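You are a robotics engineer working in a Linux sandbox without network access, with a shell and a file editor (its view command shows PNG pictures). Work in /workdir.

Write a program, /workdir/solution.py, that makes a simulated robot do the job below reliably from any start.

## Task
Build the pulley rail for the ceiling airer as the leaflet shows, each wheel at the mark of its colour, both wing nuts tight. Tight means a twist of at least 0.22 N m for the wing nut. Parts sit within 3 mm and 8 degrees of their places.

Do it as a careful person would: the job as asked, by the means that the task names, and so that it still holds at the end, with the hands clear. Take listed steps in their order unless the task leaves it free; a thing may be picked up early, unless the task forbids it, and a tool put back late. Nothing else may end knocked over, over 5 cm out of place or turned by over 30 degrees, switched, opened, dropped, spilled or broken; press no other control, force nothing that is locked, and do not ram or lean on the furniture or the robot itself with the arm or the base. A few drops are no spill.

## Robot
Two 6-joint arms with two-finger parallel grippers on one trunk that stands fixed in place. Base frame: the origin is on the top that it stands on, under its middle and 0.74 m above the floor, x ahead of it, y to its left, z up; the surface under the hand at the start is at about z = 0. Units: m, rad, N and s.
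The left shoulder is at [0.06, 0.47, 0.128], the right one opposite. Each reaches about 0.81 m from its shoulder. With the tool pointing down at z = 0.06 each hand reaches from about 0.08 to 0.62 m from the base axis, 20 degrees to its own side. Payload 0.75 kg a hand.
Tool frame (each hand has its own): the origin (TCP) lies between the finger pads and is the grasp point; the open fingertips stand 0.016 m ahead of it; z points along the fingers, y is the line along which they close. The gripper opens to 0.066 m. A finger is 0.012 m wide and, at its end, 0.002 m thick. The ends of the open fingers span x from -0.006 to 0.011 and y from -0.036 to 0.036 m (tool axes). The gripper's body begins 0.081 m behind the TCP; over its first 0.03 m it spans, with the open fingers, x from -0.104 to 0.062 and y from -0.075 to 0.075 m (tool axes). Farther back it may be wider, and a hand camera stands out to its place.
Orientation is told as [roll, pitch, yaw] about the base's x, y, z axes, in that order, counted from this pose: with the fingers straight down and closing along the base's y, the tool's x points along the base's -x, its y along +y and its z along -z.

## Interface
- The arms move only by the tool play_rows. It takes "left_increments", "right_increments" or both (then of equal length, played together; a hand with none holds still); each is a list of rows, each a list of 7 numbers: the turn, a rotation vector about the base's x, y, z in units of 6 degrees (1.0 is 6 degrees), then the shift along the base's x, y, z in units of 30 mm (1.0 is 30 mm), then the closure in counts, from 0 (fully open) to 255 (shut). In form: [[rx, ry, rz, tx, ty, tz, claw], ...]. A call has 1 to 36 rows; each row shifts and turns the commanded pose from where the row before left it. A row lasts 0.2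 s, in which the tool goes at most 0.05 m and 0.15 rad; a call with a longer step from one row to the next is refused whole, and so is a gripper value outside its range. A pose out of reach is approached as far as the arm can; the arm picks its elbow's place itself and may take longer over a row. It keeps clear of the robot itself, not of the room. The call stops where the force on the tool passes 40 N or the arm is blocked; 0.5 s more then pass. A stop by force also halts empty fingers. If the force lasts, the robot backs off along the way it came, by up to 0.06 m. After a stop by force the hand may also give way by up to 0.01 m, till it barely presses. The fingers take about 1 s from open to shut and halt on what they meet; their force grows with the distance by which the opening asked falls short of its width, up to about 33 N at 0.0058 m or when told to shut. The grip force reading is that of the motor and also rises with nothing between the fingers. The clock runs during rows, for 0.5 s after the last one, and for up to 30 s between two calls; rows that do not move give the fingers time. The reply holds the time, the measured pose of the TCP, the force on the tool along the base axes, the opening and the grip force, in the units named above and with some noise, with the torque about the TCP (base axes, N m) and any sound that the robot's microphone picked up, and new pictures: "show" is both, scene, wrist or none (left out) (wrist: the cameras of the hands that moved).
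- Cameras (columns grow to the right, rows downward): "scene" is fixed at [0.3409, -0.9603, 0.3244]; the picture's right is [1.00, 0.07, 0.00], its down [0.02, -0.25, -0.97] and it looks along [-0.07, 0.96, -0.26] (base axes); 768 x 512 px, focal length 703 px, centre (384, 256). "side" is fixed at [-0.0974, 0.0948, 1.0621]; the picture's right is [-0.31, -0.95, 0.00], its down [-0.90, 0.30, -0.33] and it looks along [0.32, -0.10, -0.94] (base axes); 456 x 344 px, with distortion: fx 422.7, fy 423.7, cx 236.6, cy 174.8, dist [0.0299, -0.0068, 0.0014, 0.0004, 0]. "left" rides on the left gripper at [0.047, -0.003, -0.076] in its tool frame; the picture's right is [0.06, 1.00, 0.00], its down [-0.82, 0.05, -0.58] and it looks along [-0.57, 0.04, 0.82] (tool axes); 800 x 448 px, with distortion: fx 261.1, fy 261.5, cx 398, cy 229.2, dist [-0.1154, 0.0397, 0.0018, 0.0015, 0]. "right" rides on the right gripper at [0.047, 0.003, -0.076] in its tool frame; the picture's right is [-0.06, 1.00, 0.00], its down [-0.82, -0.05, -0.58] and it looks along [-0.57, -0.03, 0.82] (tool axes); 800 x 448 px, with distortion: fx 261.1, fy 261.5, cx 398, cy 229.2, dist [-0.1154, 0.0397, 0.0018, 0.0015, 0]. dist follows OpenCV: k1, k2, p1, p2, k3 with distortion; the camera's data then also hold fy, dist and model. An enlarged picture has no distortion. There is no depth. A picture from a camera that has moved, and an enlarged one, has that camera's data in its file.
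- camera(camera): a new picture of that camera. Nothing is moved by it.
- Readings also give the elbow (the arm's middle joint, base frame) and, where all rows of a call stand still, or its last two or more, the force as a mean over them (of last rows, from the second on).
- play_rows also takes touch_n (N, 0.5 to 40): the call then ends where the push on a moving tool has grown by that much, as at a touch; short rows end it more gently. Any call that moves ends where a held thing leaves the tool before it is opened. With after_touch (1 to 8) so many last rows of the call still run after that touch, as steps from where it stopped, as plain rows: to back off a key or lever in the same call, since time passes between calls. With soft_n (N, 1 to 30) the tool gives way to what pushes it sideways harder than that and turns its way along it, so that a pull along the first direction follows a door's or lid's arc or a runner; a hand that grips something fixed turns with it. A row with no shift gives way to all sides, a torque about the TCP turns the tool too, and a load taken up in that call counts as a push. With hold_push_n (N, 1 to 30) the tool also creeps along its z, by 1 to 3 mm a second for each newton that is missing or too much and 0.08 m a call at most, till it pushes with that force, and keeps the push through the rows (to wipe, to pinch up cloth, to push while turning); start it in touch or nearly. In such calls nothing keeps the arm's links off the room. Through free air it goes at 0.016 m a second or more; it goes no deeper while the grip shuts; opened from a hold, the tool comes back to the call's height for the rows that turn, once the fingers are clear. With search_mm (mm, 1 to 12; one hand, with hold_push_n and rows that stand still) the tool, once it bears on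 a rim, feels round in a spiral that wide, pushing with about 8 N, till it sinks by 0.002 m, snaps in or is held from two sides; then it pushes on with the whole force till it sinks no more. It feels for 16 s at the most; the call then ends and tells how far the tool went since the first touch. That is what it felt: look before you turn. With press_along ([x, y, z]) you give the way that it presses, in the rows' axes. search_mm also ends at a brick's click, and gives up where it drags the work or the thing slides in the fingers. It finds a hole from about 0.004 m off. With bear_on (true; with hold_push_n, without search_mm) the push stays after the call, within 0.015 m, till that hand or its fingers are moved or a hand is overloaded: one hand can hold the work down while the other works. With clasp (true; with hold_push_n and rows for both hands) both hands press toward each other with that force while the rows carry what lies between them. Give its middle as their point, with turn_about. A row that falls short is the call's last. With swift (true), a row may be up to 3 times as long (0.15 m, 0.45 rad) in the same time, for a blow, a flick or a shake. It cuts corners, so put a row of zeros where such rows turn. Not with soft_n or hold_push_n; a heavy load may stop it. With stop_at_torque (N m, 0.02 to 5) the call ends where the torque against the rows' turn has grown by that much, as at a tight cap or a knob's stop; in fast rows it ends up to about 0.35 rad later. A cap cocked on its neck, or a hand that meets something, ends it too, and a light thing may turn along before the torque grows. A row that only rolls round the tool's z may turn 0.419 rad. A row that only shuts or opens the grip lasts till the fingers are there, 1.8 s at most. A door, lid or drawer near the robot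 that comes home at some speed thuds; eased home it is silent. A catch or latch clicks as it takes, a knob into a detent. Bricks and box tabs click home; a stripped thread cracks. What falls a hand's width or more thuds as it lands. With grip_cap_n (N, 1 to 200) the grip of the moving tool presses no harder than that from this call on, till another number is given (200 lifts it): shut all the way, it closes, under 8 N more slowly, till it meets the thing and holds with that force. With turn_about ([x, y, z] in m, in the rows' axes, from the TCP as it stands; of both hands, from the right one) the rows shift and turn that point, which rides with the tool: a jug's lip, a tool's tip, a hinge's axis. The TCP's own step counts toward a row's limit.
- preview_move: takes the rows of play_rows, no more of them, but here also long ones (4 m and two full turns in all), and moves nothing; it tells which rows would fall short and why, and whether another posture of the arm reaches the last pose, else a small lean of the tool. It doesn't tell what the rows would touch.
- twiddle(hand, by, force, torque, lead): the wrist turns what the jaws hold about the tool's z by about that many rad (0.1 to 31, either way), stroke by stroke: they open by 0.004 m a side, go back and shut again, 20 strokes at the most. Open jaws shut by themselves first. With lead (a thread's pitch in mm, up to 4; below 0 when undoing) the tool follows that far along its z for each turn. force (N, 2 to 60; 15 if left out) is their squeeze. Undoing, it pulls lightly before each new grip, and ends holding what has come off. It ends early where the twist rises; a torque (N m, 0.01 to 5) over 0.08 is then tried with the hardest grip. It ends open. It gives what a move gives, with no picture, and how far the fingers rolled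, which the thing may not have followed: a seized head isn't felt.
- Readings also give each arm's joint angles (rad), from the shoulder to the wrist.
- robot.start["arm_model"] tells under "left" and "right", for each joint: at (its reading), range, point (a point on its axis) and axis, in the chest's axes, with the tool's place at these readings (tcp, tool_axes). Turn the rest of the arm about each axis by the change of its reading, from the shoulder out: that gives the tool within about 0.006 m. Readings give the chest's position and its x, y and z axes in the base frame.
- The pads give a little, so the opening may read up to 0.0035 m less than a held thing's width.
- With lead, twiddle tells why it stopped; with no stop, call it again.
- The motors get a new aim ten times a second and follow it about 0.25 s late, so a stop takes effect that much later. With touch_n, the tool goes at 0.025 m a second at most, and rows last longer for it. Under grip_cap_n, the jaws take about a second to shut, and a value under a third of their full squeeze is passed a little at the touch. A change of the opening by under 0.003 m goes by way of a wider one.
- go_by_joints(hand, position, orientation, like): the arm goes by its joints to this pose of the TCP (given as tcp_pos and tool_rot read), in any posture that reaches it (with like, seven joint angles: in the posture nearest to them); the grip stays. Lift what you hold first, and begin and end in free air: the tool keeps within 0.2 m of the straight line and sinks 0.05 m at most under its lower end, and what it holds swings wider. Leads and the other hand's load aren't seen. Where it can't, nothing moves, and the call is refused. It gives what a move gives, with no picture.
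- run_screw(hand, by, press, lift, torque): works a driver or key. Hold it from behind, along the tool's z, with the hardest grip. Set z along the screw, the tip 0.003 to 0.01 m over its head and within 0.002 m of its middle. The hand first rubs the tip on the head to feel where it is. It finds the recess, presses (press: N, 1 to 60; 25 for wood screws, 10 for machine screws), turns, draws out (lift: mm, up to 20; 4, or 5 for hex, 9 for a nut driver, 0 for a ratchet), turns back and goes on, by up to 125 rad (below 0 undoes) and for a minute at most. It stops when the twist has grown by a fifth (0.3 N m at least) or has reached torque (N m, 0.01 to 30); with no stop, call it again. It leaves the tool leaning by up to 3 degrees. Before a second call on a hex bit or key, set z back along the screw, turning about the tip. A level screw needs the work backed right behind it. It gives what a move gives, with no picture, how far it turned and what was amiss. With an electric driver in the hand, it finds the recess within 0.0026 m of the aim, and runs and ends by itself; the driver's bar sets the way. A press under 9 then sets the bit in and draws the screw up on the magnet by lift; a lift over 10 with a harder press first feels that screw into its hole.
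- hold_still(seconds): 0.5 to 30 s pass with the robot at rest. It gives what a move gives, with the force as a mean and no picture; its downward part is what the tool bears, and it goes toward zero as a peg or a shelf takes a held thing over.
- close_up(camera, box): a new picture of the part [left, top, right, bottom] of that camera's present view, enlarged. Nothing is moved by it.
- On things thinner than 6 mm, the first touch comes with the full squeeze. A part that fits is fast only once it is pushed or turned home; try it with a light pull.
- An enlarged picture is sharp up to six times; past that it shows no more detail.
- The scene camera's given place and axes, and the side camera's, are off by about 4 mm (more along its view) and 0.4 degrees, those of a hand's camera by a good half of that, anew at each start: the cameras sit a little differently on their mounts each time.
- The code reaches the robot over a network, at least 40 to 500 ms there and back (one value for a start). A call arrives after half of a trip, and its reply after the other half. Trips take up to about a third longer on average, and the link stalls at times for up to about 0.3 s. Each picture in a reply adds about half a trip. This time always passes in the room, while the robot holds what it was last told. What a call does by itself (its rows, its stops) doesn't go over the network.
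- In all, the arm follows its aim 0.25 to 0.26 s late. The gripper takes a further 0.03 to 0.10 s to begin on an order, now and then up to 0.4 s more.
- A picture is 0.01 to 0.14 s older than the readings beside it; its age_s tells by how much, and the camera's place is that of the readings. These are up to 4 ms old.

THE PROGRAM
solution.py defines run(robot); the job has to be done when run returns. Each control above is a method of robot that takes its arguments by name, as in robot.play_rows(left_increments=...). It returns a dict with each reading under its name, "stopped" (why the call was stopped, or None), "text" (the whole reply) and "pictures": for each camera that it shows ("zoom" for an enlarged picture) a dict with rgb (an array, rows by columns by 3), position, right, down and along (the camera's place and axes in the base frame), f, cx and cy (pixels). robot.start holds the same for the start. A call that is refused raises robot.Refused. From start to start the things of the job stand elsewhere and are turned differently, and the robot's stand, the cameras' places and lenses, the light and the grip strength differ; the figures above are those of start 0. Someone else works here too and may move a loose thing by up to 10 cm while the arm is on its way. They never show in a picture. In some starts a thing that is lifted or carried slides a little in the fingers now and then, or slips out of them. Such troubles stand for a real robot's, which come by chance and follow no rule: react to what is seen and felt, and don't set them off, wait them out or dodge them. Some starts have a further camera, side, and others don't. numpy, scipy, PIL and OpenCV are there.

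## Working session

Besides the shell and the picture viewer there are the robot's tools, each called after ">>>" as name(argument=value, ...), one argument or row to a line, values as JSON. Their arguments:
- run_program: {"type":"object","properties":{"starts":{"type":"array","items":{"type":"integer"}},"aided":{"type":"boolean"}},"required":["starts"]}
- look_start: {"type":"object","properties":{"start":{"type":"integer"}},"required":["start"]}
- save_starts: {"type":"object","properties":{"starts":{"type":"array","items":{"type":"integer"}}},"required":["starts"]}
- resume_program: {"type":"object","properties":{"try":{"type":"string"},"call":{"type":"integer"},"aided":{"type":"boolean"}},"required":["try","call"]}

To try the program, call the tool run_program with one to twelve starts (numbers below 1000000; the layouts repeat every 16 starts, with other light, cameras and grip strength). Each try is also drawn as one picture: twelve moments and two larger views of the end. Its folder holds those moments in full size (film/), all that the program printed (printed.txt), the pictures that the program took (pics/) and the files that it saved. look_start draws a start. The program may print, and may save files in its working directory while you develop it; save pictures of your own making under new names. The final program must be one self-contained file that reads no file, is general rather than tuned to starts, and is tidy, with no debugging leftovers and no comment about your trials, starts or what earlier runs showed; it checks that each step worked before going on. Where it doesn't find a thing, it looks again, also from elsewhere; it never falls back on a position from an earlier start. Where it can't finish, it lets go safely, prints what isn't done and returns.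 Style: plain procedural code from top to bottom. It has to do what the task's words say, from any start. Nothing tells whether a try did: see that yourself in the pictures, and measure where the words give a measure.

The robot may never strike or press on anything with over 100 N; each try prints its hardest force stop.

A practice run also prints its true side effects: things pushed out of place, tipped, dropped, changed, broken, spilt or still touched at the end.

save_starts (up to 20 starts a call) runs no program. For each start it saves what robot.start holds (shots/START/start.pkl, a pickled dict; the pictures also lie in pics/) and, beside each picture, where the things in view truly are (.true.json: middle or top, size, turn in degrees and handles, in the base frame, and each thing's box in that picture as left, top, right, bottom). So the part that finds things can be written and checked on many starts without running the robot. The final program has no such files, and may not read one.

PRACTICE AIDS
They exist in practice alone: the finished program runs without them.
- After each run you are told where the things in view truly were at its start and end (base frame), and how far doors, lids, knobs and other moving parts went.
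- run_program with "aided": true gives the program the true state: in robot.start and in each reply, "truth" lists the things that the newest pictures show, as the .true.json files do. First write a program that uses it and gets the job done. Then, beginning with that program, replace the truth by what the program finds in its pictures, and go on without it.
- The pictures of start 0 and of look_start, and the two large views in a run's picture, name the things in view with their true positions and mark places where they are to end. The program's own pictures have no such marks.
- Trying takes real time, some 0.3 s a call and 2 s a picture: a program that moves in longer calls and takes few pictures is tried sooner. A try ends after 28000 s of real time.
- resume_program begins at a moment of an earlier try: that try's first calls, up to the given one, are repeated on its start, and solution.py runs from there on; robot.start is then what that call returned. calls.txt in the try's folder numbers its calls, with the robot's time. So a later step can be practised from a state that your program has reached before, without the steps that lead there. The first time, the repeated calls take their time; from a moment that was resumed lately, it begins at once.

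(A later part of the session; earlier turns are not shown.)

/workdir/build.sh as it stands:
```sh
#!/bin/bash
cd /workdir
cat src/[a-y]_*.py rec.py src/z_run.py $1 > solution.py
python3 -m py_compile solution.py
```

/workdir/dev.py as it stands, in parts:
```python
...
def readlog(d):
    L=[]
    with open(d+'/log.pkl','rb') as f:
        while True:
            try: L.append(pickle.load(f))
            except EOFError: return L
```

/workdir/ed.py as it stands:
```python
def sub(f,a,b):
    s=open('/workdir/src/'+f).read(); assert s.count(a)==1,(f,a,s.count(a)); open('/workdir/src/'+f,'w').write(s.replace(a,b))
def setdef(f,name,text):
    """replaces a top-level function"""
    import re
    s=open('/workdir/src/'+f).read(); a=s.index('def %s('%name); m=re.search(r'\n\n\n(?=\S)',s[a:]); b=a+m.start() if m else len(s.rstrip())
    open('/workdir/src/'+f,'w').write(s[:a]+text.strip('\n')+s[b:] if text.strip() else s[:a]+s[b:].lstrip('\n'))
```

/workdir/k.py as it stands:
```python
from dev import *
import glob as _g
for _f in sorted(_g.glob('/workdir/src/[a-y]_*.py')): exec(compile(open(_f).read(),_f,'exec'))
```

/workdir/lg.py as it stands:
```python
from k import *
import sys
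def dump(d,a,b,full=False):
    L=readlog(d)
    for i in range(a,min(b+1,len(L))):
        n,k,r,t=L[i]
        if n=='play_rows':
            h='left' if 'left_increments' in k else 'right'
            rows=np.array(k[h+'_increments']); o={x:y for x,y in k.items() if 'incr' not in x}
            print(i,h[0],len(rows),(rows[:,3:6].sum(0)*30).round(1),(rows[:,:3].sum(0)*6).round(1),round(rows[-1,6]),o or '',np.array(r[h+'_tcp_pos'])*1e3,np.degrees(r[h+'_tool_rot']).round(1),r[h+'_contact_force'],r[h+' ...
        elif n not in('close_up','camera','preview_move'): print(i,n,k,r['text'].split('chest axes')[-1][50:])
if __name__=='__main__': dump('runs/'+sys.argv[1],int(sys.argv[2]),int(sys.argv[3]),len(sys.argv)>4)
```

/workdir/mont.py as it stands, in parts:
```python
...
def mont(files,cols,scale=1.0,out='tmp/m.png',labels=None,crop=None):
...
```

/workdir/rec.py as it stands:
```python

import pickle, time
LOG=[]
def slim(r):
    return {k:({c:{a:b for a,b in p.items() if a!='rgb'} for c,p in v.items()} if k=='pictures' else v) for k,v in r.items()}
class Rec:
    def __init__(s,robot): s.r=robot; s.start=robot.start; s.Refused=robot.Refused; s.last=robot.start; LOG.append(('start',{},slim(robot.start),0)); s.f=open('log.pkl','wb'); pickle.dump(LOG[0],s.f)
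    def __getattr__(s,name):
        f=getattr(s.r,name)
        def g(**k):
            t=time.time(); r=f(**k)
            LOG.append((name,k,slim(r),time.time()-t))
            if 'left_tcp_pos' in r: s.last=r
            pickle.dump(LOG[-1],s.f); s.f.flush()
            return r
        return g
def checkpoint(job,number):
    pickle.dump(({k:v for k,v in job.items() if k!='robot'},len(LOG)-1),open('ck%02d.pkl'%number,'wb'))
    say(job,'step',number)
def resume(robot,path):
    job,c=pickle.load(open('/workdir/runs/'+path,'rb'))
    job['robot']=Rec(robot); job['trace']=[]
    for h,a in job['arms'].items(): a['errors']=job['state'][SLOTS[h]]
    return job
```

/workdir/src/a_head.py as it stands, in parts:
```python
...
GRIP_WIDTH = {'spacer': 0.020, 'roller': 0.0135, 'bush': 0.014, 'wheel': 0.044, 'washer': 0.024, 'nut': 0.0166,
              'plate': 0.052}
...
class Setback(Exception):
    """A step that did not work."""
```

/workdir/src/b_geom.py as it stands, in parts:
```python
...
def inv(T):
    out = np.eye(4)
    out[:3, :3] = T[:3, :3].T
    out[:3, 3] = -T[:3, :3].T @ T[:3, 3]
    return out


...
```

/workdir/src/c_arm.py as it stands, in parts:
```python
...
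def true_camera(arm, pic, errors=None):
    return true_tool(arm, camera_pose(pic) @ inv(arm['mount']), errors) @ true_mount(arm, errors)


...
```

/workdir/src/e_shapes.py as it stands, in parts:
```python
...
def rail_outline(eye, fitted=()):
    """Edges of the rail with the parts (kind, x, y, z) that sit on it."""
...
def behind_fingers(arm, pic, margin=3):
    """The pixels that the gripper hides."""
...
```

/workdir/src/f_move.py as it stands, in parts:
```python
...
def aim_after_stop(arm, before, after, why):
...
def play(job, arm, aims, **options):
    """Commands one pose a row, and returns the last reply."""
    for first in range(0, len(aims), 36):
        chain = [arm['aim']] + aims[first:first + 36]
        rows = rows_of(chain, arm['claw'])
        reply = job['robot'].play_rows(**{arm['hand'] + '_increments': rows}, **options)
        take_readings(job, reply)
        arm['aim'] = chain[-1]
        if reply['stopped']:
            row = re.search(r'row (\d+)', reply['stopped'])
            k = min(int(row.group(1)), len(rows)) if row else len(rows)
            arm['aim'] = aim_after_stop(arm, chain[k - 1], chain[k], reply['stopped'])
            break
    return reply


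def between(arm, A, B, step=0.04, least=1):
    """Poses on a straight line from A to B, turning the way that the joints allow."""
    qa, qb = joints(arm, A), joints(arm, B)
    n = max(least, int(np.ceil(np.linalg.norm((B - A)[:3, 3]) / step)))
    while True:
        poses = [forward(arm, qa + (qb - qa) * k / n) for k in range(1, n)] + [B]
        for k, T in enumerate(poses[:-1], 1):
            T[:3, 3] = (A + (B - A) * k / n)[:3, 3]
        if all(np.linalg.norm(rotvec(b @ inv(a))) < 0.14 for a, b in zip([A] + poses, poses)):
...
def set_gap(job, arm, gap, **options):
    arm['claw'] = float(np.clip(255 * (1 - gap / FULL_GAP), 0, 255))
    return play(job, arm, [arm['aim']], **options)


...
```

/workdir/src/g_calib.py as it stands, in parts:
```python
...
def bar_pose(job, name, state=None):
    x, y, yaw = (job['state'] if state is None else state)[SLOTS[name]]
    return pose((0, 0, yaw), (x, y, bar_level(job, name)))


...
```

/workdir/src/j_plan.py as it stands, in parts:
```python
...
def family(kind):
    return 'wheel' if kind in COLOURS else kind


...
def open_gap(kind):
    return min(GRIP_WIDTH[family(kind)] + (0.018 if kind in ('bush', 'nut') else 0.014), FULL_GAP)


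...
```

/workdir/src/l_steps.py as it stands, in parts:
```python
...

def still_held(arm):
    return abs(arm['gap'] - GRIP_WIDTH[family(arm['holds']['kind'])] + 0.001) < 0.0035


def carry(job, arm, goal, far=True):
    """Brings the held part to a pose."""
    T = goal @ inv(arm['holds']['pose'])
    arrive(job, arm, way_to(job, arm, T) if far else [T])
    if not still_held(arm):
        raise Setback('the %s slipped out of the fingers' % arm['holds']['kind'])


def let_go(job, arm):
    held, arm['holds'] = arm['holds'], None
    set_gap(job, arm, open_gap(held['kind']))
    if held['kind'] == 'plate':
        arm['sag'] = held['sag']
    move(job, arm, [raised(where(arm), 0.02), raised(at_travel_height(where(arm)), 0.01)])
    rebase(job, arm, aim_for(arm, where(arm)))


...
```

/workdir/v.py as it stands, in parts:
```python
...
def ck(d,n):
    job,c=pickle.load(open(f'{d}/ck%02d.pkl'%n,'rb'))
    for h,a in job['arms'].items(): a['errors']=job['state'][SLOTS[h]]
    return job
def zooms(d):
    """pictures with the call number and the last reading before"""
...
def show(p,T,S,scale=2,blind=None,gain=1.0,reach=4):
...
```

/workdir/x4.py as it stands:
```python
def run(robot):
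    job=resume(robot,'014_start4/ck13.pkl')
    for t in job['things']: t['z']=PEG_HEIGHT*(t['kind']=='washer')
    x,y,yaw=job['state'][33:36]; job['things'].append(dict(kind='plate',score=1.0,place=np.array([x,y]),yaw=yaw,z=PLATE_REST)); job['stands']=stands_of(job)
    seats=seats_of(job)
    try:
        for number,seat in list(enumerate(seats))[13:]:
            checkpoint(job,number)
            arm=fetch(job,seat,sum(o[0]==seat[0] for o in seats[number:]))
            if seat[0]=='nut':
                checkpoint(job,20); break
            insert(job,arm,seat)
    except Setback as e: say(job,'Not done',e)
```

>>> resume_program(
  try="014_start4",
  call=376,
)

```text
start 4: the program crashed; ended at 691 s after 0 calls; force stops 0; side effects: none; picture: runs/016_start4/film.png
truly, at the start (base frame, m): steel pulley rail middle [0.309, -0.031, 0.02], turned -93.0 degrees; white guide roller middle [0.157, -0.335, 0.009], turned 56.0 degrees; white guide roller middle [0.061, -0.274, 0.009], turned 166.0 degrees; white guide roller middle [0.219, -0.249, 0.009], turned -132.0 degrees; brass bush middle [0.202, -0.093, 0.009], turned -98.0 degrees; red pulley wheel middle [0.223, 0.189, 0.007], turned -71.0 degrees; brass bush middle [0.206, 0.014, 0.009], turned -152.0 degrees; yellow pulley wheel middle [0.205, 0.076, 0.007], turned 169.0 degrees; brass bush middle [0.415, 0.16, 0.009], turned -143.0 degrees; green pulley wheel middle [0.316, 0.241, 0.007], turned -81.0 degrees; brass bush middle [0.196, 0.269, 0.009], turned 178.0 degrees; blue pulley wheel middle [0.098, 0.13, 0.007], turned 71.0 degrees; teal cover plate middle [0.43, -0.05, 0.014], turned -90.0 degrees; black spacer middle [0.146, -0.056, 0.009], turned 167.0 degrees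; orange fibre washer middle [0.43, -0.268, 0.016], turned -90.0 degrees; black spacer middle [0.357, -0.44, 0.009], turned -56.0 degrees
truly, at the end (base frame, m): steel pulley rail middle [0.309, -0.03, 0.02], turned -92.0 degrees; white guide roller middle [0.326, -0.095, 0.014], turned 56.0 degrees; white guide roller middle [0.329, -0.031, 0.014], turned 151.0 degrees; white guide roller middle [0.331, 0.033, 0.014], turned -134.0 degrees; brass bush middle [0.302, -0.126, 0.014], turned -111.0 degrees; red pulley wheel middle [0.311, 0.066, 0.014], turned -71.0 degrees; brass bush middle [0.305, -0.062, 0.014], turned -151.0 degrees; yellow pulley wheel middle [0.308, 0.002, 0.014], turned 169.0 degrees; brass bush middle [0.308, 0.002, 0.014], turned -173.0 degrees; green pulley wheel middle [0.306, -0.062, 0.014], turned -111.0 degrees; brass bush middle [0.311, 0.066, 0.014], turned 178.0 degrees; blue pulley wheel middle [0.302, -0.125, 0.014], turned 42.0 degrees; teal cover plate middle [0.43, -0.05, 0.014], turned -90.0 degrees; black spacer middle [0.313, 0.115, 0.014], turned -161.0 degrees; orange fibre washer middle [0.43, -0.268, 0.016], turned -90.0 degrees; black spacer middle [0.3, -0.175, 0.014], turned -11.0 degrees
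Traceback (most recent call last):
  File "solution.py", line 1590, in run
    seats=seats_of(job)
  File "solution.py", line 1568, in seats_of
    return (leftmost_first('spacer', STUDS, RAIL_TOP) + leftmost_first('roller', PINS, RAIL_TOP)
            ~~~~~~~~~~~~~~^^^^^^^^^^^^^^^^^^^^^^^^^^^
  File "solution.py", line 1567, in leftmost_first
    return sorted(((kind, x, y, z) for x, y in places), key=lambda seat: -seat_place(job, seat)[1])
  File "solution.py", line 1567, in <lambda>
    return sorted(((kind, x, y, z) for x, y in places), key=lambda seat: -seat_place(job, seat)[1])
                                                                          ^^^^^^^^^^
NameError: name 'seat_place' is not defined. Did you mean: 'seat_pose'?
```

```bash
cd /workdir && sed -i 's/-seat_place(job, seat)\[1\]/-seat_pose(job, seat)[1, 3]/' src/z_run.py && cat > lint.py <<'E'
import symtable,builtins,sys,ast,re
src=open(sys.argv[1]).read(); top=symtable.symtable(src,'s','exec')
defined={s.get_name() for s in top.get_symbols() if s.is_assigned() or s.is_imported() or s.is_namespace()}|set(dir(builtins))
used=set()
def walk(t):
    for s in t.get_symbols():
        if s.is_global() and s.is_referenced():
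            used.add(s.get_name())
            if s.get_name() not in defined: print('undefined',s.get_name(),'in',t.get_name())
    for c in t.get_children(): walk(c)
walk(top)
tree=ast.parse(src); sig={}
for n in tree.body:
    if isinstance(n,ast.FunctionDef): sig[n.name]=n.args
for n in ast.walk(tree):
    if isinstance(n,ast.Call) and isinstance(n.func,ast.Name) and n.func.id in sig and not any(isinstance(a,ast.Starred) for a in n.args):
        a=sig[n.func.id]; names=[x.arg for x in a.args]; k=len(n.args)+sum(kw.arg in names for kw in n.keywords)
        if k<len(names)-len(a.defaults) or (len(n.args)>len(names) and not a.vararg): print('arity',n.func.id,n.lineno)
if len(sys.argv)>2: print('unused',sorted(defined-set(dir(builtins))-used))
E
echo 'python3 lint.py solution.py' >> build.sh; ./build.sh x4.py
```

```text
(no output)
```

>>> resume_program(
  try="014_start4",
  call=376,
)

```text
start 4: the program ran to its end; ended at 716 s after 14 calls; force stops 0; side effects: none; picture: runs/017_start4/film.png
truly, at the start (base frame, m): steel pulley rail middle [0.309, -0.031, 0.02], turned -93.0 degrees; white guide roller middle [0.157, -0.335, 0.009], turned 56.0 degrees; white guide roller middle [0.061, -0.274, 0.009], turned 166.0 degrees; white guide roller middle [0.219, -0.249, 0.009], turned -132.0 degrees; brass bush middle [0.202, -0.093, 0.009], turned -98.0 degrees; red pulley wheel middle [0.223, 0.189, 0.007], turned -71.0 degrees; brass bush middle [0.206, 0.014, 0.009], turned -152.0 degrees; yellow pulley wheel middle [0.205, 0.076, 0.007], turned 169.0 degrees; brass bush middle [0.415, 0.16, 0.009], turned -143.0 degrees; green pulley wheel middle [0.316, 0.241, 0.007], turned -81.0 degrees; brass bush middle [0.196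, 0.269, 0.009], turned 178.0 degrees; blue pulley wheel middle [0.098, 0.13, 0.007], turned 71.0 degrees; teal cover plate middle [0.43, -0.05, 0.014], turned -90.0 degrees; black spacer middle [0.146, -0.056, 0.009], turned 167.0 degrees; orange fibre washer middle [0.43, -0.268, 0.016], turned -90.0 degrees; black spacer middle [0.357, -0.44, 0.009], turned -56.0 degrees
truly, at the end (base frame, m): steel pulley rail middle [0.309, -0.03, 0.02], turned -92.0 degrees; white guide roller middle [0.326, -0.095, 0.014], turned 56.0 degrees; white guide roller middle [0.329, -0.031, 0.014], turned 151.0 degrees; white guide roller middle [0.331, 0.033, 0.014], turned -134.0 degrees; brass bush middle [0.302, -0.126, 0.014], turned -111.0 degrees; red pulley wheel middle [0.311, 0.066, 0.014], turned -71.0 degrees; brass bush middle [0.305, -0.062, 0.014], turned -151.0 degrees; yellow pulley wheel middle [0.308, 0.002, 0.014], turned 169.0 degrees; brass bush middle [0.308, 0.002, 0.014], turned -173.0 degrees; green pulley wheel middle [0.306, -0.062, 0.014], turned -111.0 degrees; brass bush middle [0.311, 0.066, 0.014], turned 178.0 degrees; blue pulley wheel middle [0.302, -0.125, 0.014], turned 42.0 degrees; teal cover plate middle [0.426, -0.053, 0.014], turned -91.0 degrees; black spacer middle [0.313, 0.115, 0.014], turned -161.0 degrees; orange fibre washer middle [0.43, -0.268, 0.016], turned -90.0 degrees; black spacer middle [0.3, -0.175, 0.014], turned -11.0 degrees
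    
[0] step 13
    
[1] plate [ 0.43  -0.048] right 0 90 0.22 
    (see,(0.91),([ 0.3,-0.3, 0.6]),([-0.1, 0.2])) 1.4/8/0.1 1.9/-2/0.6 | 0.7/3/0.5 1.3/3/0.7 0.9/1/0.3 (at,([1.2,0.4,3.5])) (at,([-1.9, 0.8,-2.2])) (gap,0.0515)
[14] Not done the right arm was stopped on its way
```

```bash
cd /workdir && python3 lg.py 017_start4 0 30 full
```

```text
0 start {} 
2 r 14 [124.2  87.7 -29.9] [-11.7   2.2  28.5] 0  [427.6 -32.1  70.2] [-0.2  0.6 85.8] [-0.3, 0.0, 1.5] -0.06 65.8 
4 r 9 [  3.   -2.3 -31.3] [ 0.  -0.   0.2] 0 {'touch_n': 8} [431.1 -33.6  39.6] [-0.3  0.5 85.9] [0.0, 0.4, 1.7] -0.1 65.8 
5 r 4 [-0.7 -1.1 -4.3] [-0.2  0.2  0.2] 0 {'touch_n': 8} [429.7 -36.5  29.9] [ 0.2  0.9 85.9] [3.2, 5.2, 0.8] -0.05 65.8 
6 r 10 [-1.9  3.3 11.3] [ 0.1 -0.3  0.3] 0  [428.3 -32.8  43.5] [-0.1  0.9 87. ] [-1.3, -1.9, 1.5] 0.02 65.8 
7 r 4 [ 2.1 -1.8 -4.7] [ 0.1 -0.  -1. ] 0 {'touch_n': 8} [430.6 -35.4  35.1] [ 0.1  0.8 86.1] [1.6, 3.1, 1.4] 0.08 65.8 
8 r 4 [-0.2  0.6  0. ] [ 0.2  0.  -0.1] 0 {'touch_n': 8} [430.2 -36.   35. ] [ 0.3  1.  86.1] [-3.3, -3.6, 0.4] 0.06 65.8 
9 r 4 [ 0.3  1.3 -1.2] [ 0.4 -0.1 -0.1] 0 {'touch_n': 8} [431.3 -35.   32.5] [ 0.   0.7 85.5] [4.4, 5.1, 0.8] 0.05 65.8 
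10 r 4 [-0.7  0.3 -8.1] [ 0.2  0.1 -0. ] 0 {'touch_n': 7} [431.7 -34.5  27.9] [-0.2  0.4 85.3] [2.8, 3.4, 1.0] 0.08 65.8 
11 r 4 [-1.1 -0.4 -3.5] [-0.   0.3 -0. ] 0 {'touch_n': 7} [428.6 -34.2  22.3] [ 0.5  0.2 85.3] [1.7, 3.9, 0.4] -0.04 65.8 
12 r 1 [0. 0. 0.] [0. 0. 0.] 255  [428.4 -35.2  22.4] [ 0.6  0.3 85.2] [-5.2, -4.4, 0.2] -0.04 51.5 
13 r 5 [ 0.  0. 40.] [ 0. -0.  0.] 255  [428.  -35.6  54.8] [ 1.2  1.1 85.3] [-3.2, -3.0, -1.2] -0.08 3.1 
14 r 9 [-2.8 -0.1  6.3] [-0.1  0.4 -0.5] 255  [427.6 -35.8  56.4] [ 1.4  1.2 85.3] [-5.5, -6.0, -0.4] -0.02 0.0 in row 1 (right hand): the held thing left the tool; the commanded pose is now the measured one
```

```bash
cd /workdir && cat jl.py; python3 jl.py 017_start4 2 13; python3 - <<'E'
from k import *
L=readlog('runs/017_start4')
print(L[12][2]['text'][-900:]); print(L[13][2]['text'][-900:])
E
ls runs/017_start4/film
```

```text
from k import *
import sys
def aims(d,job=None):
    L=readlog(d); out=[]
    arms=job['arms'] if job else {h:make_arm(L[0][2],h) for h in('left','right')}
    for i,(n,k,r,t) in enumerate(L):
        if n=='go_by_joints':
            a=arms[k['hand']]; T=pose(shift=k['position']); T[:3,:3]=rotm(k['orientation']); a['aim']=T
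        if n=='play_rows':
            h='left' if 'left_increments' in k else 'right'; a=arms[h]; ch=[a['aim']]; before=a['read']
            for row in k[h+'_increments']:
                T=pose(np.array(row[:3])*TURN_UNIT)@ch[-1]; T[:3,3]=ch[-1][:3,3]+np.array(row[3:6])*.03; ch.append(T)
            a['read']=tool_pose(r,h); a['aim']=ch[-1]
            if r['stopped']:
                m=re.search(r'row (\d+)',r['stopped']); kk=min(int(m.group(1)),len(ch)-1) if m else len(ch)-1
                a['aim']=aim_after_stop(a,ch[kk-1],ch[kk],r['stopped'])
            out.append(dict(i=i,h=h,k=k,r=r,chain=np.array([joints(a,T) for T in ch]),qa=joints(a,a['aim']),q=joints(a,a['read']),q0=joints(a,before),aim=a['aim'],read=a['read']))
    return out
if __name__=='__main__':
    for o in aims('runs/'+sys.argv[1]):
        if int(sys.argv[2])<=o['i']<=int(sys.argv[3]): print(o['i'],len(o['chain'])-1,'dcmd',((o['chain'][-1]-o['chain'][0])*1e3).round(0),'dq',((o['q']-o['q0'])*1e3).round(0),'e',((o['qa']-o['q'])*1e3).round(0),((o['aim']-o['read'])[:3,3]*1e3).round(1),bool(o['r']['stopped']))
t: 712.9
left_tcp_pos: [0.217, 0.4204, 0.2066]
left_tool_rot: [-0.014, -0.026, 0.049]
left_contact_force: [-0.6, -0.2, -0.7]
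left_mean force: [0.13, -0.2, 0.1]
left_torque: [0.04, 0.0, 0.0]
left_finger_gap: 0.0584
left_grasp_force: 0.2
left_joint angles: [0.3, -0.675, 0.0, 2.224, 0.005, 1.566, 0.349]
left_elbow: [-0.0763, 0.5107, 0.3979]
right_tcp_pos: [0.4284, -0.0352, 0.0224]
right_tool_rot: [0.01, 0.005, 1.487]
right_contact_force: [-5.2, -4.4, 0.2]
right_mean force: [0.48, 0.55, 1.18]
right_torque: [0.08, -0.14, -0.04]
right_finger_gap: 0.0515
right_grasp_force: 28.9
right_joint angles: [0.866, 0.92, 0.0, 0.785, 0.005, 1.449, -0.623]
right_elbow: [0.2377, -0.2589, 0.2619]
right joints allow a turn about the tool's z of: [3.665, -2.443]
chest position: [-0.0001, 0.0001, 0.1277]
chest axes: [[1.0, 0.0, 0.0], [0.0, 1.0, 0.0], [0.0, 0.0, 1.0]]
t: 714.6
left_tcp_pos: [0.217, 0.4204, 0.2066]
left_tool_rot: [-0.014, -0.026, 0.049]
left_contact_force: [-0.8, -0.3, 0.3]
left_torque: [0.0, 0.0, 0.02]
left_finger_gap: 0.0584
left_grasp_force: 0.1
left_joint angles: [0.3, -0.675, 0.0, 2.224, 0.005, 1.566, 0.349]
left_elbow: [-0.0763, 0.5107, 0.3979]
right_tcp_pos: [0.428, -0.0356, 0.0548]
right_tool_rot: [0.021, 0.019, 1.489]
right_contact_force: [-3.2, -3.0, -1.2]
right_torque: [0.04, -0.03, -0.08]
right_finger_gap: 0.0031
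right_grasp_force: 0.1
right_joint angles: [0.866, 0.922, 0.0, 0.675, 0.005, 1.574, -0.623]
right_elbow: [0.2377, -0.2589, 0.2619]
right joints allow a turn about the tool's z of: [3.665, -2.443]
chest position: [-0.0001, 0.0001, 0.1277]
chest axes: [[1.0, 0.0, 0.0], [0.0, 1.0, 0.0], [0.0, 0.0, 1.0]]
00_691s.png
01_691s.png
02_691s.png
03_691s.png
04_691s.png
05_691s.png
06_716s.png
07_716s.png
08_716s.png
09_716s.png
10_716s.png
11_716s.pngTraceback (most recent call last):
  File "/workdir/jl.py", line 20, in <module>
    for o in aims('runs/'+sys.argv[1]):
             ~~~~^^^^^^^^^^^^^^^^^^^^^
  File "/workdir/jl.py", line 5, in aims
    arms=job['arms'] if job else {h:make_arm(L[0][2],h) for h in('left','right')}
                                    ~~~~~~~~^^^^^^^^^^^
  File "/workdir/src/c_arm.py", line 78, in make_arm
    lens=start['pictures'][hand], mount=inv(read) @ camera_pose(start['pictures'][hand]))
         ~~~~~~~~~~~~~~~~~^^^^^^
KeyError: 'left'
```

```bash
cd /workdir && cat > x5.py <<'E'
def run(robot):
    ims=[]
    for k in range(8):
        p=robot.close_up(camera='right',box=[200,60,600,400])['pictures']['zoom']; ims.append(p['rgb'][:,200:600])
        r=robot.play_rows(right_increments=[[0,0,0,0,0,.2,255]])
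        print(r['right_tcp_pos'],r['right_finger_gap'],r['right_contact_force'],r['right_grasp_force'],r['stopped'])
    cv2.imwrite('m.png',np.vstack([np.hstack(ims[:4]),np.hstack(ims[4:])])[:,:,::-1])
E
./build.sh x5.py; sed -n '386,392p' runs/017_start4/calls.txt | cut -c1-150
```

```text
386 709.4 s play_rows
387 711.0 s play_rows
388 712.9 s play_rows
389 714.6 s play_rows
390 715.6 s play_rows
```

>>> resume_program(
  try="017_start4",
  call=388,
)

```text
start 4: the program ran to its end; ended at 725 s after 16 calls; force stops 0; side effects: airer cover0 is still touched; picture: runs/018_start4/film.png
truly, at the start (base frame, m): steel pulley rail middle [0.309, -0.031, 0.02], turned -93.0 degrees; white guide roller middle [0.157, -0.335, 0.009], turned 56.0 degrees; white guide roller middle [0.061, -0.274, 0.009], turned 166.0 degrees; white guide roller middle [0.219, -0.249, 0.009], turned -132.0 degrees; brass bush middle [0.202, -0.093, 0.009], turned -98.0 degrees; red pulley wheel middle [0.223, 0.189, 0.007], turned -71.0 degrees; brass bush middle [0.206, 0.014, 0.009], turned -152.0 degrees; yellow pulley wheel middle [0.205, 0.076, 0.007], turned 169.0 degrees; brass bush middle [0.415, 0.16, 0.009], turned -143.0 degrees; green pulley wheel middle [0.316, 0.241, 0.007], turned -81.0 degrees; brass bush middle [0.196, 0.269, 0.009], turned 178.0 degrees; blue pulley wheel middle [0.098, 0.13, 0.007], turned 71.0 degrees; teal cover plate middle [0.43, -0.05, 0.014], turned -90.0 degrees; black spacer middle [0.146, -0.056, 0.009], turned 167.0 degrees; orange fibre washer middle [0.43, -0.268, 0.016], turned -90.0 degrees; black spacer middle [0.357, -0.44, 0.009], turned -56.0 degrees
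truly, at the end (base frame, m): steel pulley rail middle [0.309, -0.03, 0.02], turned -92.0 degrees; white guide roller middle [0.326, -0.095, 0.014], turned 56.0 degrees; white guide roller middle [0.329, -0.031, 0.014], turned 151.0 degrees; white guide roller middle [0.331, 0.033, 0.014], turned -134.0 degrees; brass bush middle [0.302, -0.126, 0.014], turned -111.0 degrees; red pulley wheel middle [0.311, 0.066, 0.014], turned -71.0 degrees; brass bush middle [0.305, -0.062, 0.014], turned -151.0 degrees; yellow pulley wheel middle [0.308, 0.002, 0.014], turned 169.0 degrees; brass bush middle [0.308, 0.002, 0.014], turned -173.0 degrees; green pulley wheel middle [0.306, -0.062, 0.014], turned -111.0 degrees; brass bush middle [0.311, 0.066, 0.014], turned 178.0 degrees; blue pulley wheel middle [0.302, -0.125, 0.014], turned 42.0 degrees; teal cover plate middle [0.426, -0.053, 0.048], turned -90.0 degrees; black spacer middle [0.313, 0.115, 0.014], turned -161.0 degrees; orange fibre washer middle [0.43, -0.268, 0.016], turned -90.0 degrees; black spacer middle [0.3, -0.175, 0.014], turned -11.0 degrees
[0.4271, -0.0369, 0.024] 0.0515 [-7.0, -7.5, -0.4] 29.4 None
[0.4276, -0.0363, 0.0301] 0.0515 [-7.1, -7.5, -2.1] 28.7 None
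[0.4271, -0.0368, 0.0329] 0.0515 [-5.6, -5.1, -2.9] 29.0 None
[0.4272, -0.0369, 0.0381] 0.0515 [-4.3, -4.8, -3.4] 28.6 None
[0.4276, -0.0366, 0.0415] 0.0515 [2.7, 3.0, -1.8] 28.6 None
[0.427, -0.0372, 0.0447] 0.0515 [-1.4, -2.2, -4.3] 29.0 None
[0.4274, -0.0366, 0.0512] 0.0515 [-1.0, -3.2, -4.7] 29.0 None
[0.4271, -0.0371, 0.056] 0.0515 [-1.6, -2.3, -3.8] 28.5 None
```

```bash
cd /workdir && cat > x5.py <<'E'
def run(robot):
    robot.hold_still(seconds=1)
    for k in range(6):
        for s in (1,-1):
            r=robot.play_rows(right_increments=[[0,0,0,0,0,s*.27*(1+k//3),255]]*(5 if k<3 else 3))
            print(r['right_tcp_pos'],r['right_finger_gap'],r['right_contact_force'],r['right_grasp_force'],r['stopped'])
            if r['right_finger_gap']<0.04: return
E
./build.sh x5.py
```

```text
(no output)
```

>>> resume_program(
  try="017_start4",
  call=388,
)

```text
start 4: the program ran to its end; ended at 734 s after 13 calls; force stops 0; side effects: airer cover0 is still touched; airer cover0 does not stay where it was left; picture: runs/019_start4/film.png
truly, at the start (base frame, m): steel pulley rail middle [0.309, -0.031, 0.02], turned -93.0 degrees; white guide roller middle [0.157, -0.335, 0.009], turned 56.0 degrees; white guide roller middle [0.061, -0.274, 0.009], turned 166.0 degrees; white guide roller middle [0.219, -0.249, 0.009], turned -132.0 degrees; brass bush middle [0.202, -0.093, 0.009], turned -98.0 degrees; red pulley wheel middle [0.223, 0.189, 0.007], turned -71.0 degrees; brass bush middle [0.206, 0.014, 0.009], turned -152.0 degrees; yellow pulley wheel middle [0.205, 0.076, 0.007], turned 169.0 degrees; brass bush middle [0.415, 0.16, 0.009], turned -143.0 degrees; green pulley wheel middle [0.316, 0.241, 0.007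], turned -81.0 degrees; brass bush middle [0.196, 0.269, 0.009], turned 178.0 degrees; blue pulley wheel middle [0.098, 0.13, 0.007], turned 71.0 degrees; teal cover plate middle [0.43, -0.05, 0.014], turned -90.0 degrees; black spacer middle [0.146, -0.056, 0.009], turned 167.0 degrees; orange fibre washer middle [0.43, -0.268, 0.016], turned -90.0 degrees; black spacer middle [0.357, -0.44, 0.009], turned -56.0 degrees
truly, at the end (base frame, m): steel pulley rail middle [0.309, -0.03, 0.02], turned -92.0 degrees; white guide roller middle [0.326, -0.095, 0.014], turned 56.0 degrees; white guide roller middle [0.329, -0.031, 0.014], turned 151.0 degrees; white guide roller middle [0.331, 0.033, 0.014], turned -134.0 degrees; brass bush middle [0.302, -0.126, 0.014], turned -111.0 degrees; red pulley wheel middle [0.311, 0.066, 0.014], turned -71.0 degrees; brass bush middle [0.305, -0.062, 0.014], turned -151.0 degrees; yellow pulley wheel middle [0.308, 0.002, 0.014], turned 169.0 degrees; brass bush middle [0.308, 0.002, 0.014], turned -173.0 degrees; green pulley wheel middle [0.306, -0.062, 0.014], turned -111.0 degrees; brass bush middle [0.311, 0.066, 0.014], turned 178.0 degrees; blue pulley wheel middle [0.302, -0.125, 0.014], turned 42.0 degrees; teal cover plate middle [0.429, -0.05, 0.018], turned -90.0 degrees; black spacer middle [0.313, 0.115, 0.014], turned -161.0 degrees; orange fibre washer middle [0.43, -0.268, 0.016], turned -90.0 degrees; black spacer middle [0.3, -0.175, 0.014], turned -11.0 degrees
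[0.4277, -0.0361, 0.0541] 0.0515 [-3.9, -4.5, -3.3] 28.5 None
[0.4291, -0.0349, 0.024] 0.0515 [1.6, 1.4, 0.0] 28.7 None
[0.4267, -0.0373, 0.0497] 0.0515 [-2.3, -2.4, -4.1] 29.0 None
[0.4288, -0.0357, 0.0222] 0.0515 [4.4, 6.7, 5.4] 29.1 None
[0.4274, -0.0371, 0.0495] 0.0515 [-2.2, -2.0, -3.8] 28.6 None
[0.4293, -0.0349, 0.0242] 0.0515 [2.5, 2.4, -0.8] 28.5 None
[0.4279, -0.0365, 0.0592] 0.0515 [-2.3, -3.1, -2.9] 29.3 None
[0.4287, -0.0362, 0.0223] 0.0515 [5.5, 5.1, 6.1] 28.9 None
[0.4271, -0.0376, 0.0568] 0.0515 [-0.6, -1.6, -3.8] 28.9 None
[0.4297, -0.035, 0.025] 0.0515 [1.5, 1.8, 0.2] 29.2 None
[0.4279, -0.0367, 0.0599] 0.0515 [-3.0, -3.4, -4.1] 29.3 None
[0.4303, -0.0345, 0.027] 0.0515 [1.2, 0.9, 0.3] 28.7 None
```

```bash
cd /workdir && python3 - <<'E'
from ed import *
sub('f_move.py',"""            arm['aim'] = aim_after_stop(arm, chain[k - 1], chain[k], reply['stopped'])
            break
    return reply
""","""            arm['aim'] = aim_after_stop(arm, chain[k - 1], chain[k], reply['stopped'])
            break
    if arm['holds'] and not grips(arm, arm['holds']['kind']):
        raise Setback('the %s slipped out of the fingers' % release(arm)['kind'])
    return reply


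def grips(arm, kind):
    return abs(arm['gap'] - GRIP_WIDTH[family(kind)] + 0.001) < 0.0035


def release(arm):
    """Notes that the hand is empty again, and returns what it held."""
    held, arm['holds'] = arm['holds'], None
    if held['kind'] == 'plate':
        arm['sag'] = held['sag']
    return held
""")
setdef('l_steps.py','still_held','')
sub('l_steps.py',"""    if not still_held(arm):
        raise Setback('the %s slipped out of the fingers' % arm['holds']['kind'])
""","")
sub('l_steps.py',"""    held, arm['holds'] = arm['holds'], None
    set_gap(job, arm, open_gap(held['kind']))
    if held['kind'] == 'plate':
        arm['sag'] = held['sag']
""","""    set_gap(job, arm, open_gap(release(arm)['kind']))
""")
sub('l_steps.py',"if not still_held(arm):","if not grips(arm, kind):")
E
sed -i 's/    seats=seats_of(job)/    seats=seats_of(job); job["robot"].hold_still(seconds=1)/' x4.py; ./build.sh x4.py
```

```text
  File "<stdin>", line 5
    ""","""            arm['aim'] = aim_after_stop(arm, chain[k - 1], chain[k], reply['stopped'])
        ^^^^^^^^^^^^^^^^^^^^^^^^^^^^^^^^^^^^^^^^^^^^^^^^^^^^^^^^^^^^^^^^^^^^^^^^^^^^^^^^^^^^^^^^^
SyntaxError: invalid syntax. Perhaps you forgot a comma?
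```

>>> resume_program(
  try="014_start4",
  call=376,
)

```text
start 4: the program ran to its end; ended at 842 s after 86 calls; force stops 0; side effects: airer washer0 is still touched; picture: runs/020_start4/film.png
truly, at the start (base frame, m): steel pulley rail middle [0.309, -0.031, 0.02], turned -93.0 degrees; white guide roller middle [0.157, -0.335, 0.009], turned 56.0 degrees; white guide roller middle [0.061, -0.274, 0.009], turned 166.0 degrees; white guide roller middle [0.219, -0.249, 0.009], turned -132.0 degrees; brass bush middle [0.202, -0.093, 0.009], turned -98.0 degrees; red pulley wheel middle [0.223, 0.189, 0.007], turned -71.0 degrees; brass bush middle [0.206, 0.014, 0.009], turned -152.0 degrees; yellow pulley wheel middle [0.205, 0.076, 0.007], turned 169.0 degrees; brass bush middle [0.415, 0.16, 0.009], turned -143.0 degrees; green pulley wheel middle [0.316, 0.241, 0.007], turned -81.0 degrees; brass bush middle [0.196, 0.269, 0.009], turned 178.0 degrees; blue pulley wheel middle [0.098, 0.13, 0.007], turned 71.0 degrees; teal cover plate middle [0.43, -0.05, 0.014], turned -90.0 degrees; black spacer middle [0.146, -0.056, 0.009], turned 167.0 degrees; orange fibre washer middle [0.43, -0.268, 0.016], turned -90.0 degrees; black spacer middle [0.357, -0.44, 0.009], turned -56.0 degrees
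truly, at the end (base frame, m): steel pulley rail middle [0.308, -0.031, 0.02], turned -92.0 degrees; white guide roller middle [0.325, -0.095, 0.014], turned 57.0 degrees; white guide roller middle [0.328, -0.031, 0.014], turned 151.0 degrees; white guide roller middle [0.331, 0.032, 0.014], turned -134.0 degrees; brass bush middle [0.302, -0.126, 0.014], turned -111.0 degrees; red pulley wheel middle [0.31, 0.066, 0.014], turned -71.0 degrees; brass bush middle [0.305, -0.063, 0.014], turned -151.0 degrees; yellow pulley wheel middle [0.307, 0.002, 0.014], turned 169.0 degrees; brass bush middle [0.307, 0.002, 0.014], turned -173.0 degrees; green pulley wheel middle [0.305, -0.063, 0.014], turned -111.0 degrees; brass bush middle [0.31, 0.066, 0.014], turned 178.0 degrees; blue pulley wheel middle [0.302, -0.126, 0.014], turned 42.0 degrees; teal cover plate middle [0.306, -0.031, 0.025], turned -92.0 degrees; black spacer middle [0.312, 0.115, 0.014], turned -161.0 degrees; orange fibre washer middle [0.33, 0.121, 0.099], turned -60.0 degrees; black spacer middle [0.3, -0.176, 0.014], turned -11.0 degrees
    
[1] step 13
    
[2] plate [ 0.43  -0.048] right 0 90 0.22 
    (see,(0.91),([ 0.3,-0.3, 0.6]),([-0.2, 0.2])) 0.5/6/0.2 0.6/0/0.4 (at,([ 0.2,-0. , 3.5])) (at,([ 0.2,-0.3,-1.4])) (gap,0.0514) (turn,-180) (rail,((0.71),0)) (held,(0.88),([-0.2,-0.2,-0.1,-0.3,-0.2, 0.4])) 1.1/10/0.1 1.0/3/0.2 0.6/0/0.2 0.7/-0/0.2 | 1.5/8/0.2 0.3/2/0.3 (z,([ 0.3,-0.9,12. ]),([-0.1, 0.1, 0.1])) (Z,([ 0.9,-0.1, 0. ]),([ 0.1, 0.1,-0.1])) (rail,((0.97),0)) (under,((0.76),2),([-0. , 0.1]))
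[28] step 14
    
[29] washer [ 0.433 -0.265] right 0.33 30 0.82 
    (see,(0.85),([-1.7,-1.2, 0.5]),([-0.4,-0.2])) 0.9/6/0.1 0.8/4/0.1 (at,([ 0.9,-1. , 0.3])) (gap,0.0228) (turn,152) (rail,((0.92),6)) (under,((0.81),40),([-0.2, 2.2])) (held,(0.85),([-0.2,-0.2,-0. , 0. ,-0.9, 0.2])) 1.5/8/0.5 0.7/1/1.1 1.1/0/1.2 0.6/-1/0.9 | 0.9/5/0.2 1.7/2/0.6 1.2/0/0.1 touched | 1.4/10/0.6 0.2/3/0.1 (Z,([ 0.9, 2.6,12.8]),([ 0.6,-0.3,-0.1])) (Z,([ 0.2, 1.6,13. ]),([ 0.4,-0.1,-0.1])) (rail,None) (rail,None) (rail,((0.94),1)) (under,((0.79),10),([-0.2, 1.2])) (held,(0.85),([-0. , 0.7, 0. , 0.1,-0. ,-0.1])) 2.0/5/0.1 touched | 2.1/9/0.6 touched | touched | 0.7/7/0.9 0.5/2/1.2 (Z,([-0.5,-0.3,15.2]),([-1.1, 0.4,-0.6])) (z,([-0.3, 0.1,10.6]),([-0.9, 0.3,-0.5])) (z,([-0.3, 0.2, 8.8]),([-0.9, 0.3,-0.5])) (rail,None)
[86] Not done the washer does not go on its pin
```

```bash
cd /workdir && python3 - <<'E'
from ed import *
sub('f_move.py','''            arm['aim'] = aim_after_stop(arm, chain[k - 1], chain[k], reply['stopped'])
            break
    return reply
''','''            arm['aim'] = aim_after_stop(arm, chain[k - 1], chain[k], reply['stopped'])
            break
    if arm['holds'] and not grips(arm, arm['holds']['kind']):
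        raise Setback('the %s slipped out of the fingers' % release(arm)['kind'])
    return reply


def grips(arm, kind):
    return abs(arm['gap'] - GRIP_WIDTH[family(kind)] + 0.001) < 0.0035


def release(arm):
    """Notes that the hand is empty again, and returns what it held."""
    held, arm['holds'] = arm['holds'], None
    if held['kind'] == 'plate':
        arm['sag'] = held['sag']
    return held
''')
setdef('l_steps.py','still_held','')
sub('l_steps.py',"""    if not still_held(arm):
        raise Setback('the %s slipped out of the fingers' % arm['holds']['kind'])
""","")
sub('l_steps.py',"""    held, arm['holds'] = arm['holds'], None
    set_gap(job, arm, open_gap(held['kind']))
    if held['kind'] == 'plate':
        arm['sag'] = held['sag']
""","""    set_gap(job, arm, open_gap(release(arm)['kind']))
""")
sub('l_steps.py',"if not still_held(arm):","if not grips(arm, kind):")
E
cat > t27.py <<'E'
from v import *
d='runs/020_start4'; job=ck(d,14); Z=zooms(d); print([(p['call'],round(p['f'])) for p in Z]); arm=job['arms']['right']; ims=[]
for p in [p for p in Z if p['call']>26 and p['f']<500][:6]:
    cam=true_camera(arm,p); T=inv(cam)@bar_pose(job,'rail'); P=inv(cam)@bar_pose(job,'plate')
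    S=np.vstack([rail_outline(inv(T)[:3,3],job['fitted'])])
    ims.append(show(p,T,S,1,behind_fingers(arm,p)))
mont(ims,2,0.95)
E
python3 t27.py; ls runs/020_start4/pics | wc -l
```

```text
[(4, 279), (13, 280), (14, 280), (28, 430), (31, 750), (38, 430), (39, 977), (58, 430), (61, 430), (64, 430), (65, 973), (85, 430)]
26
```

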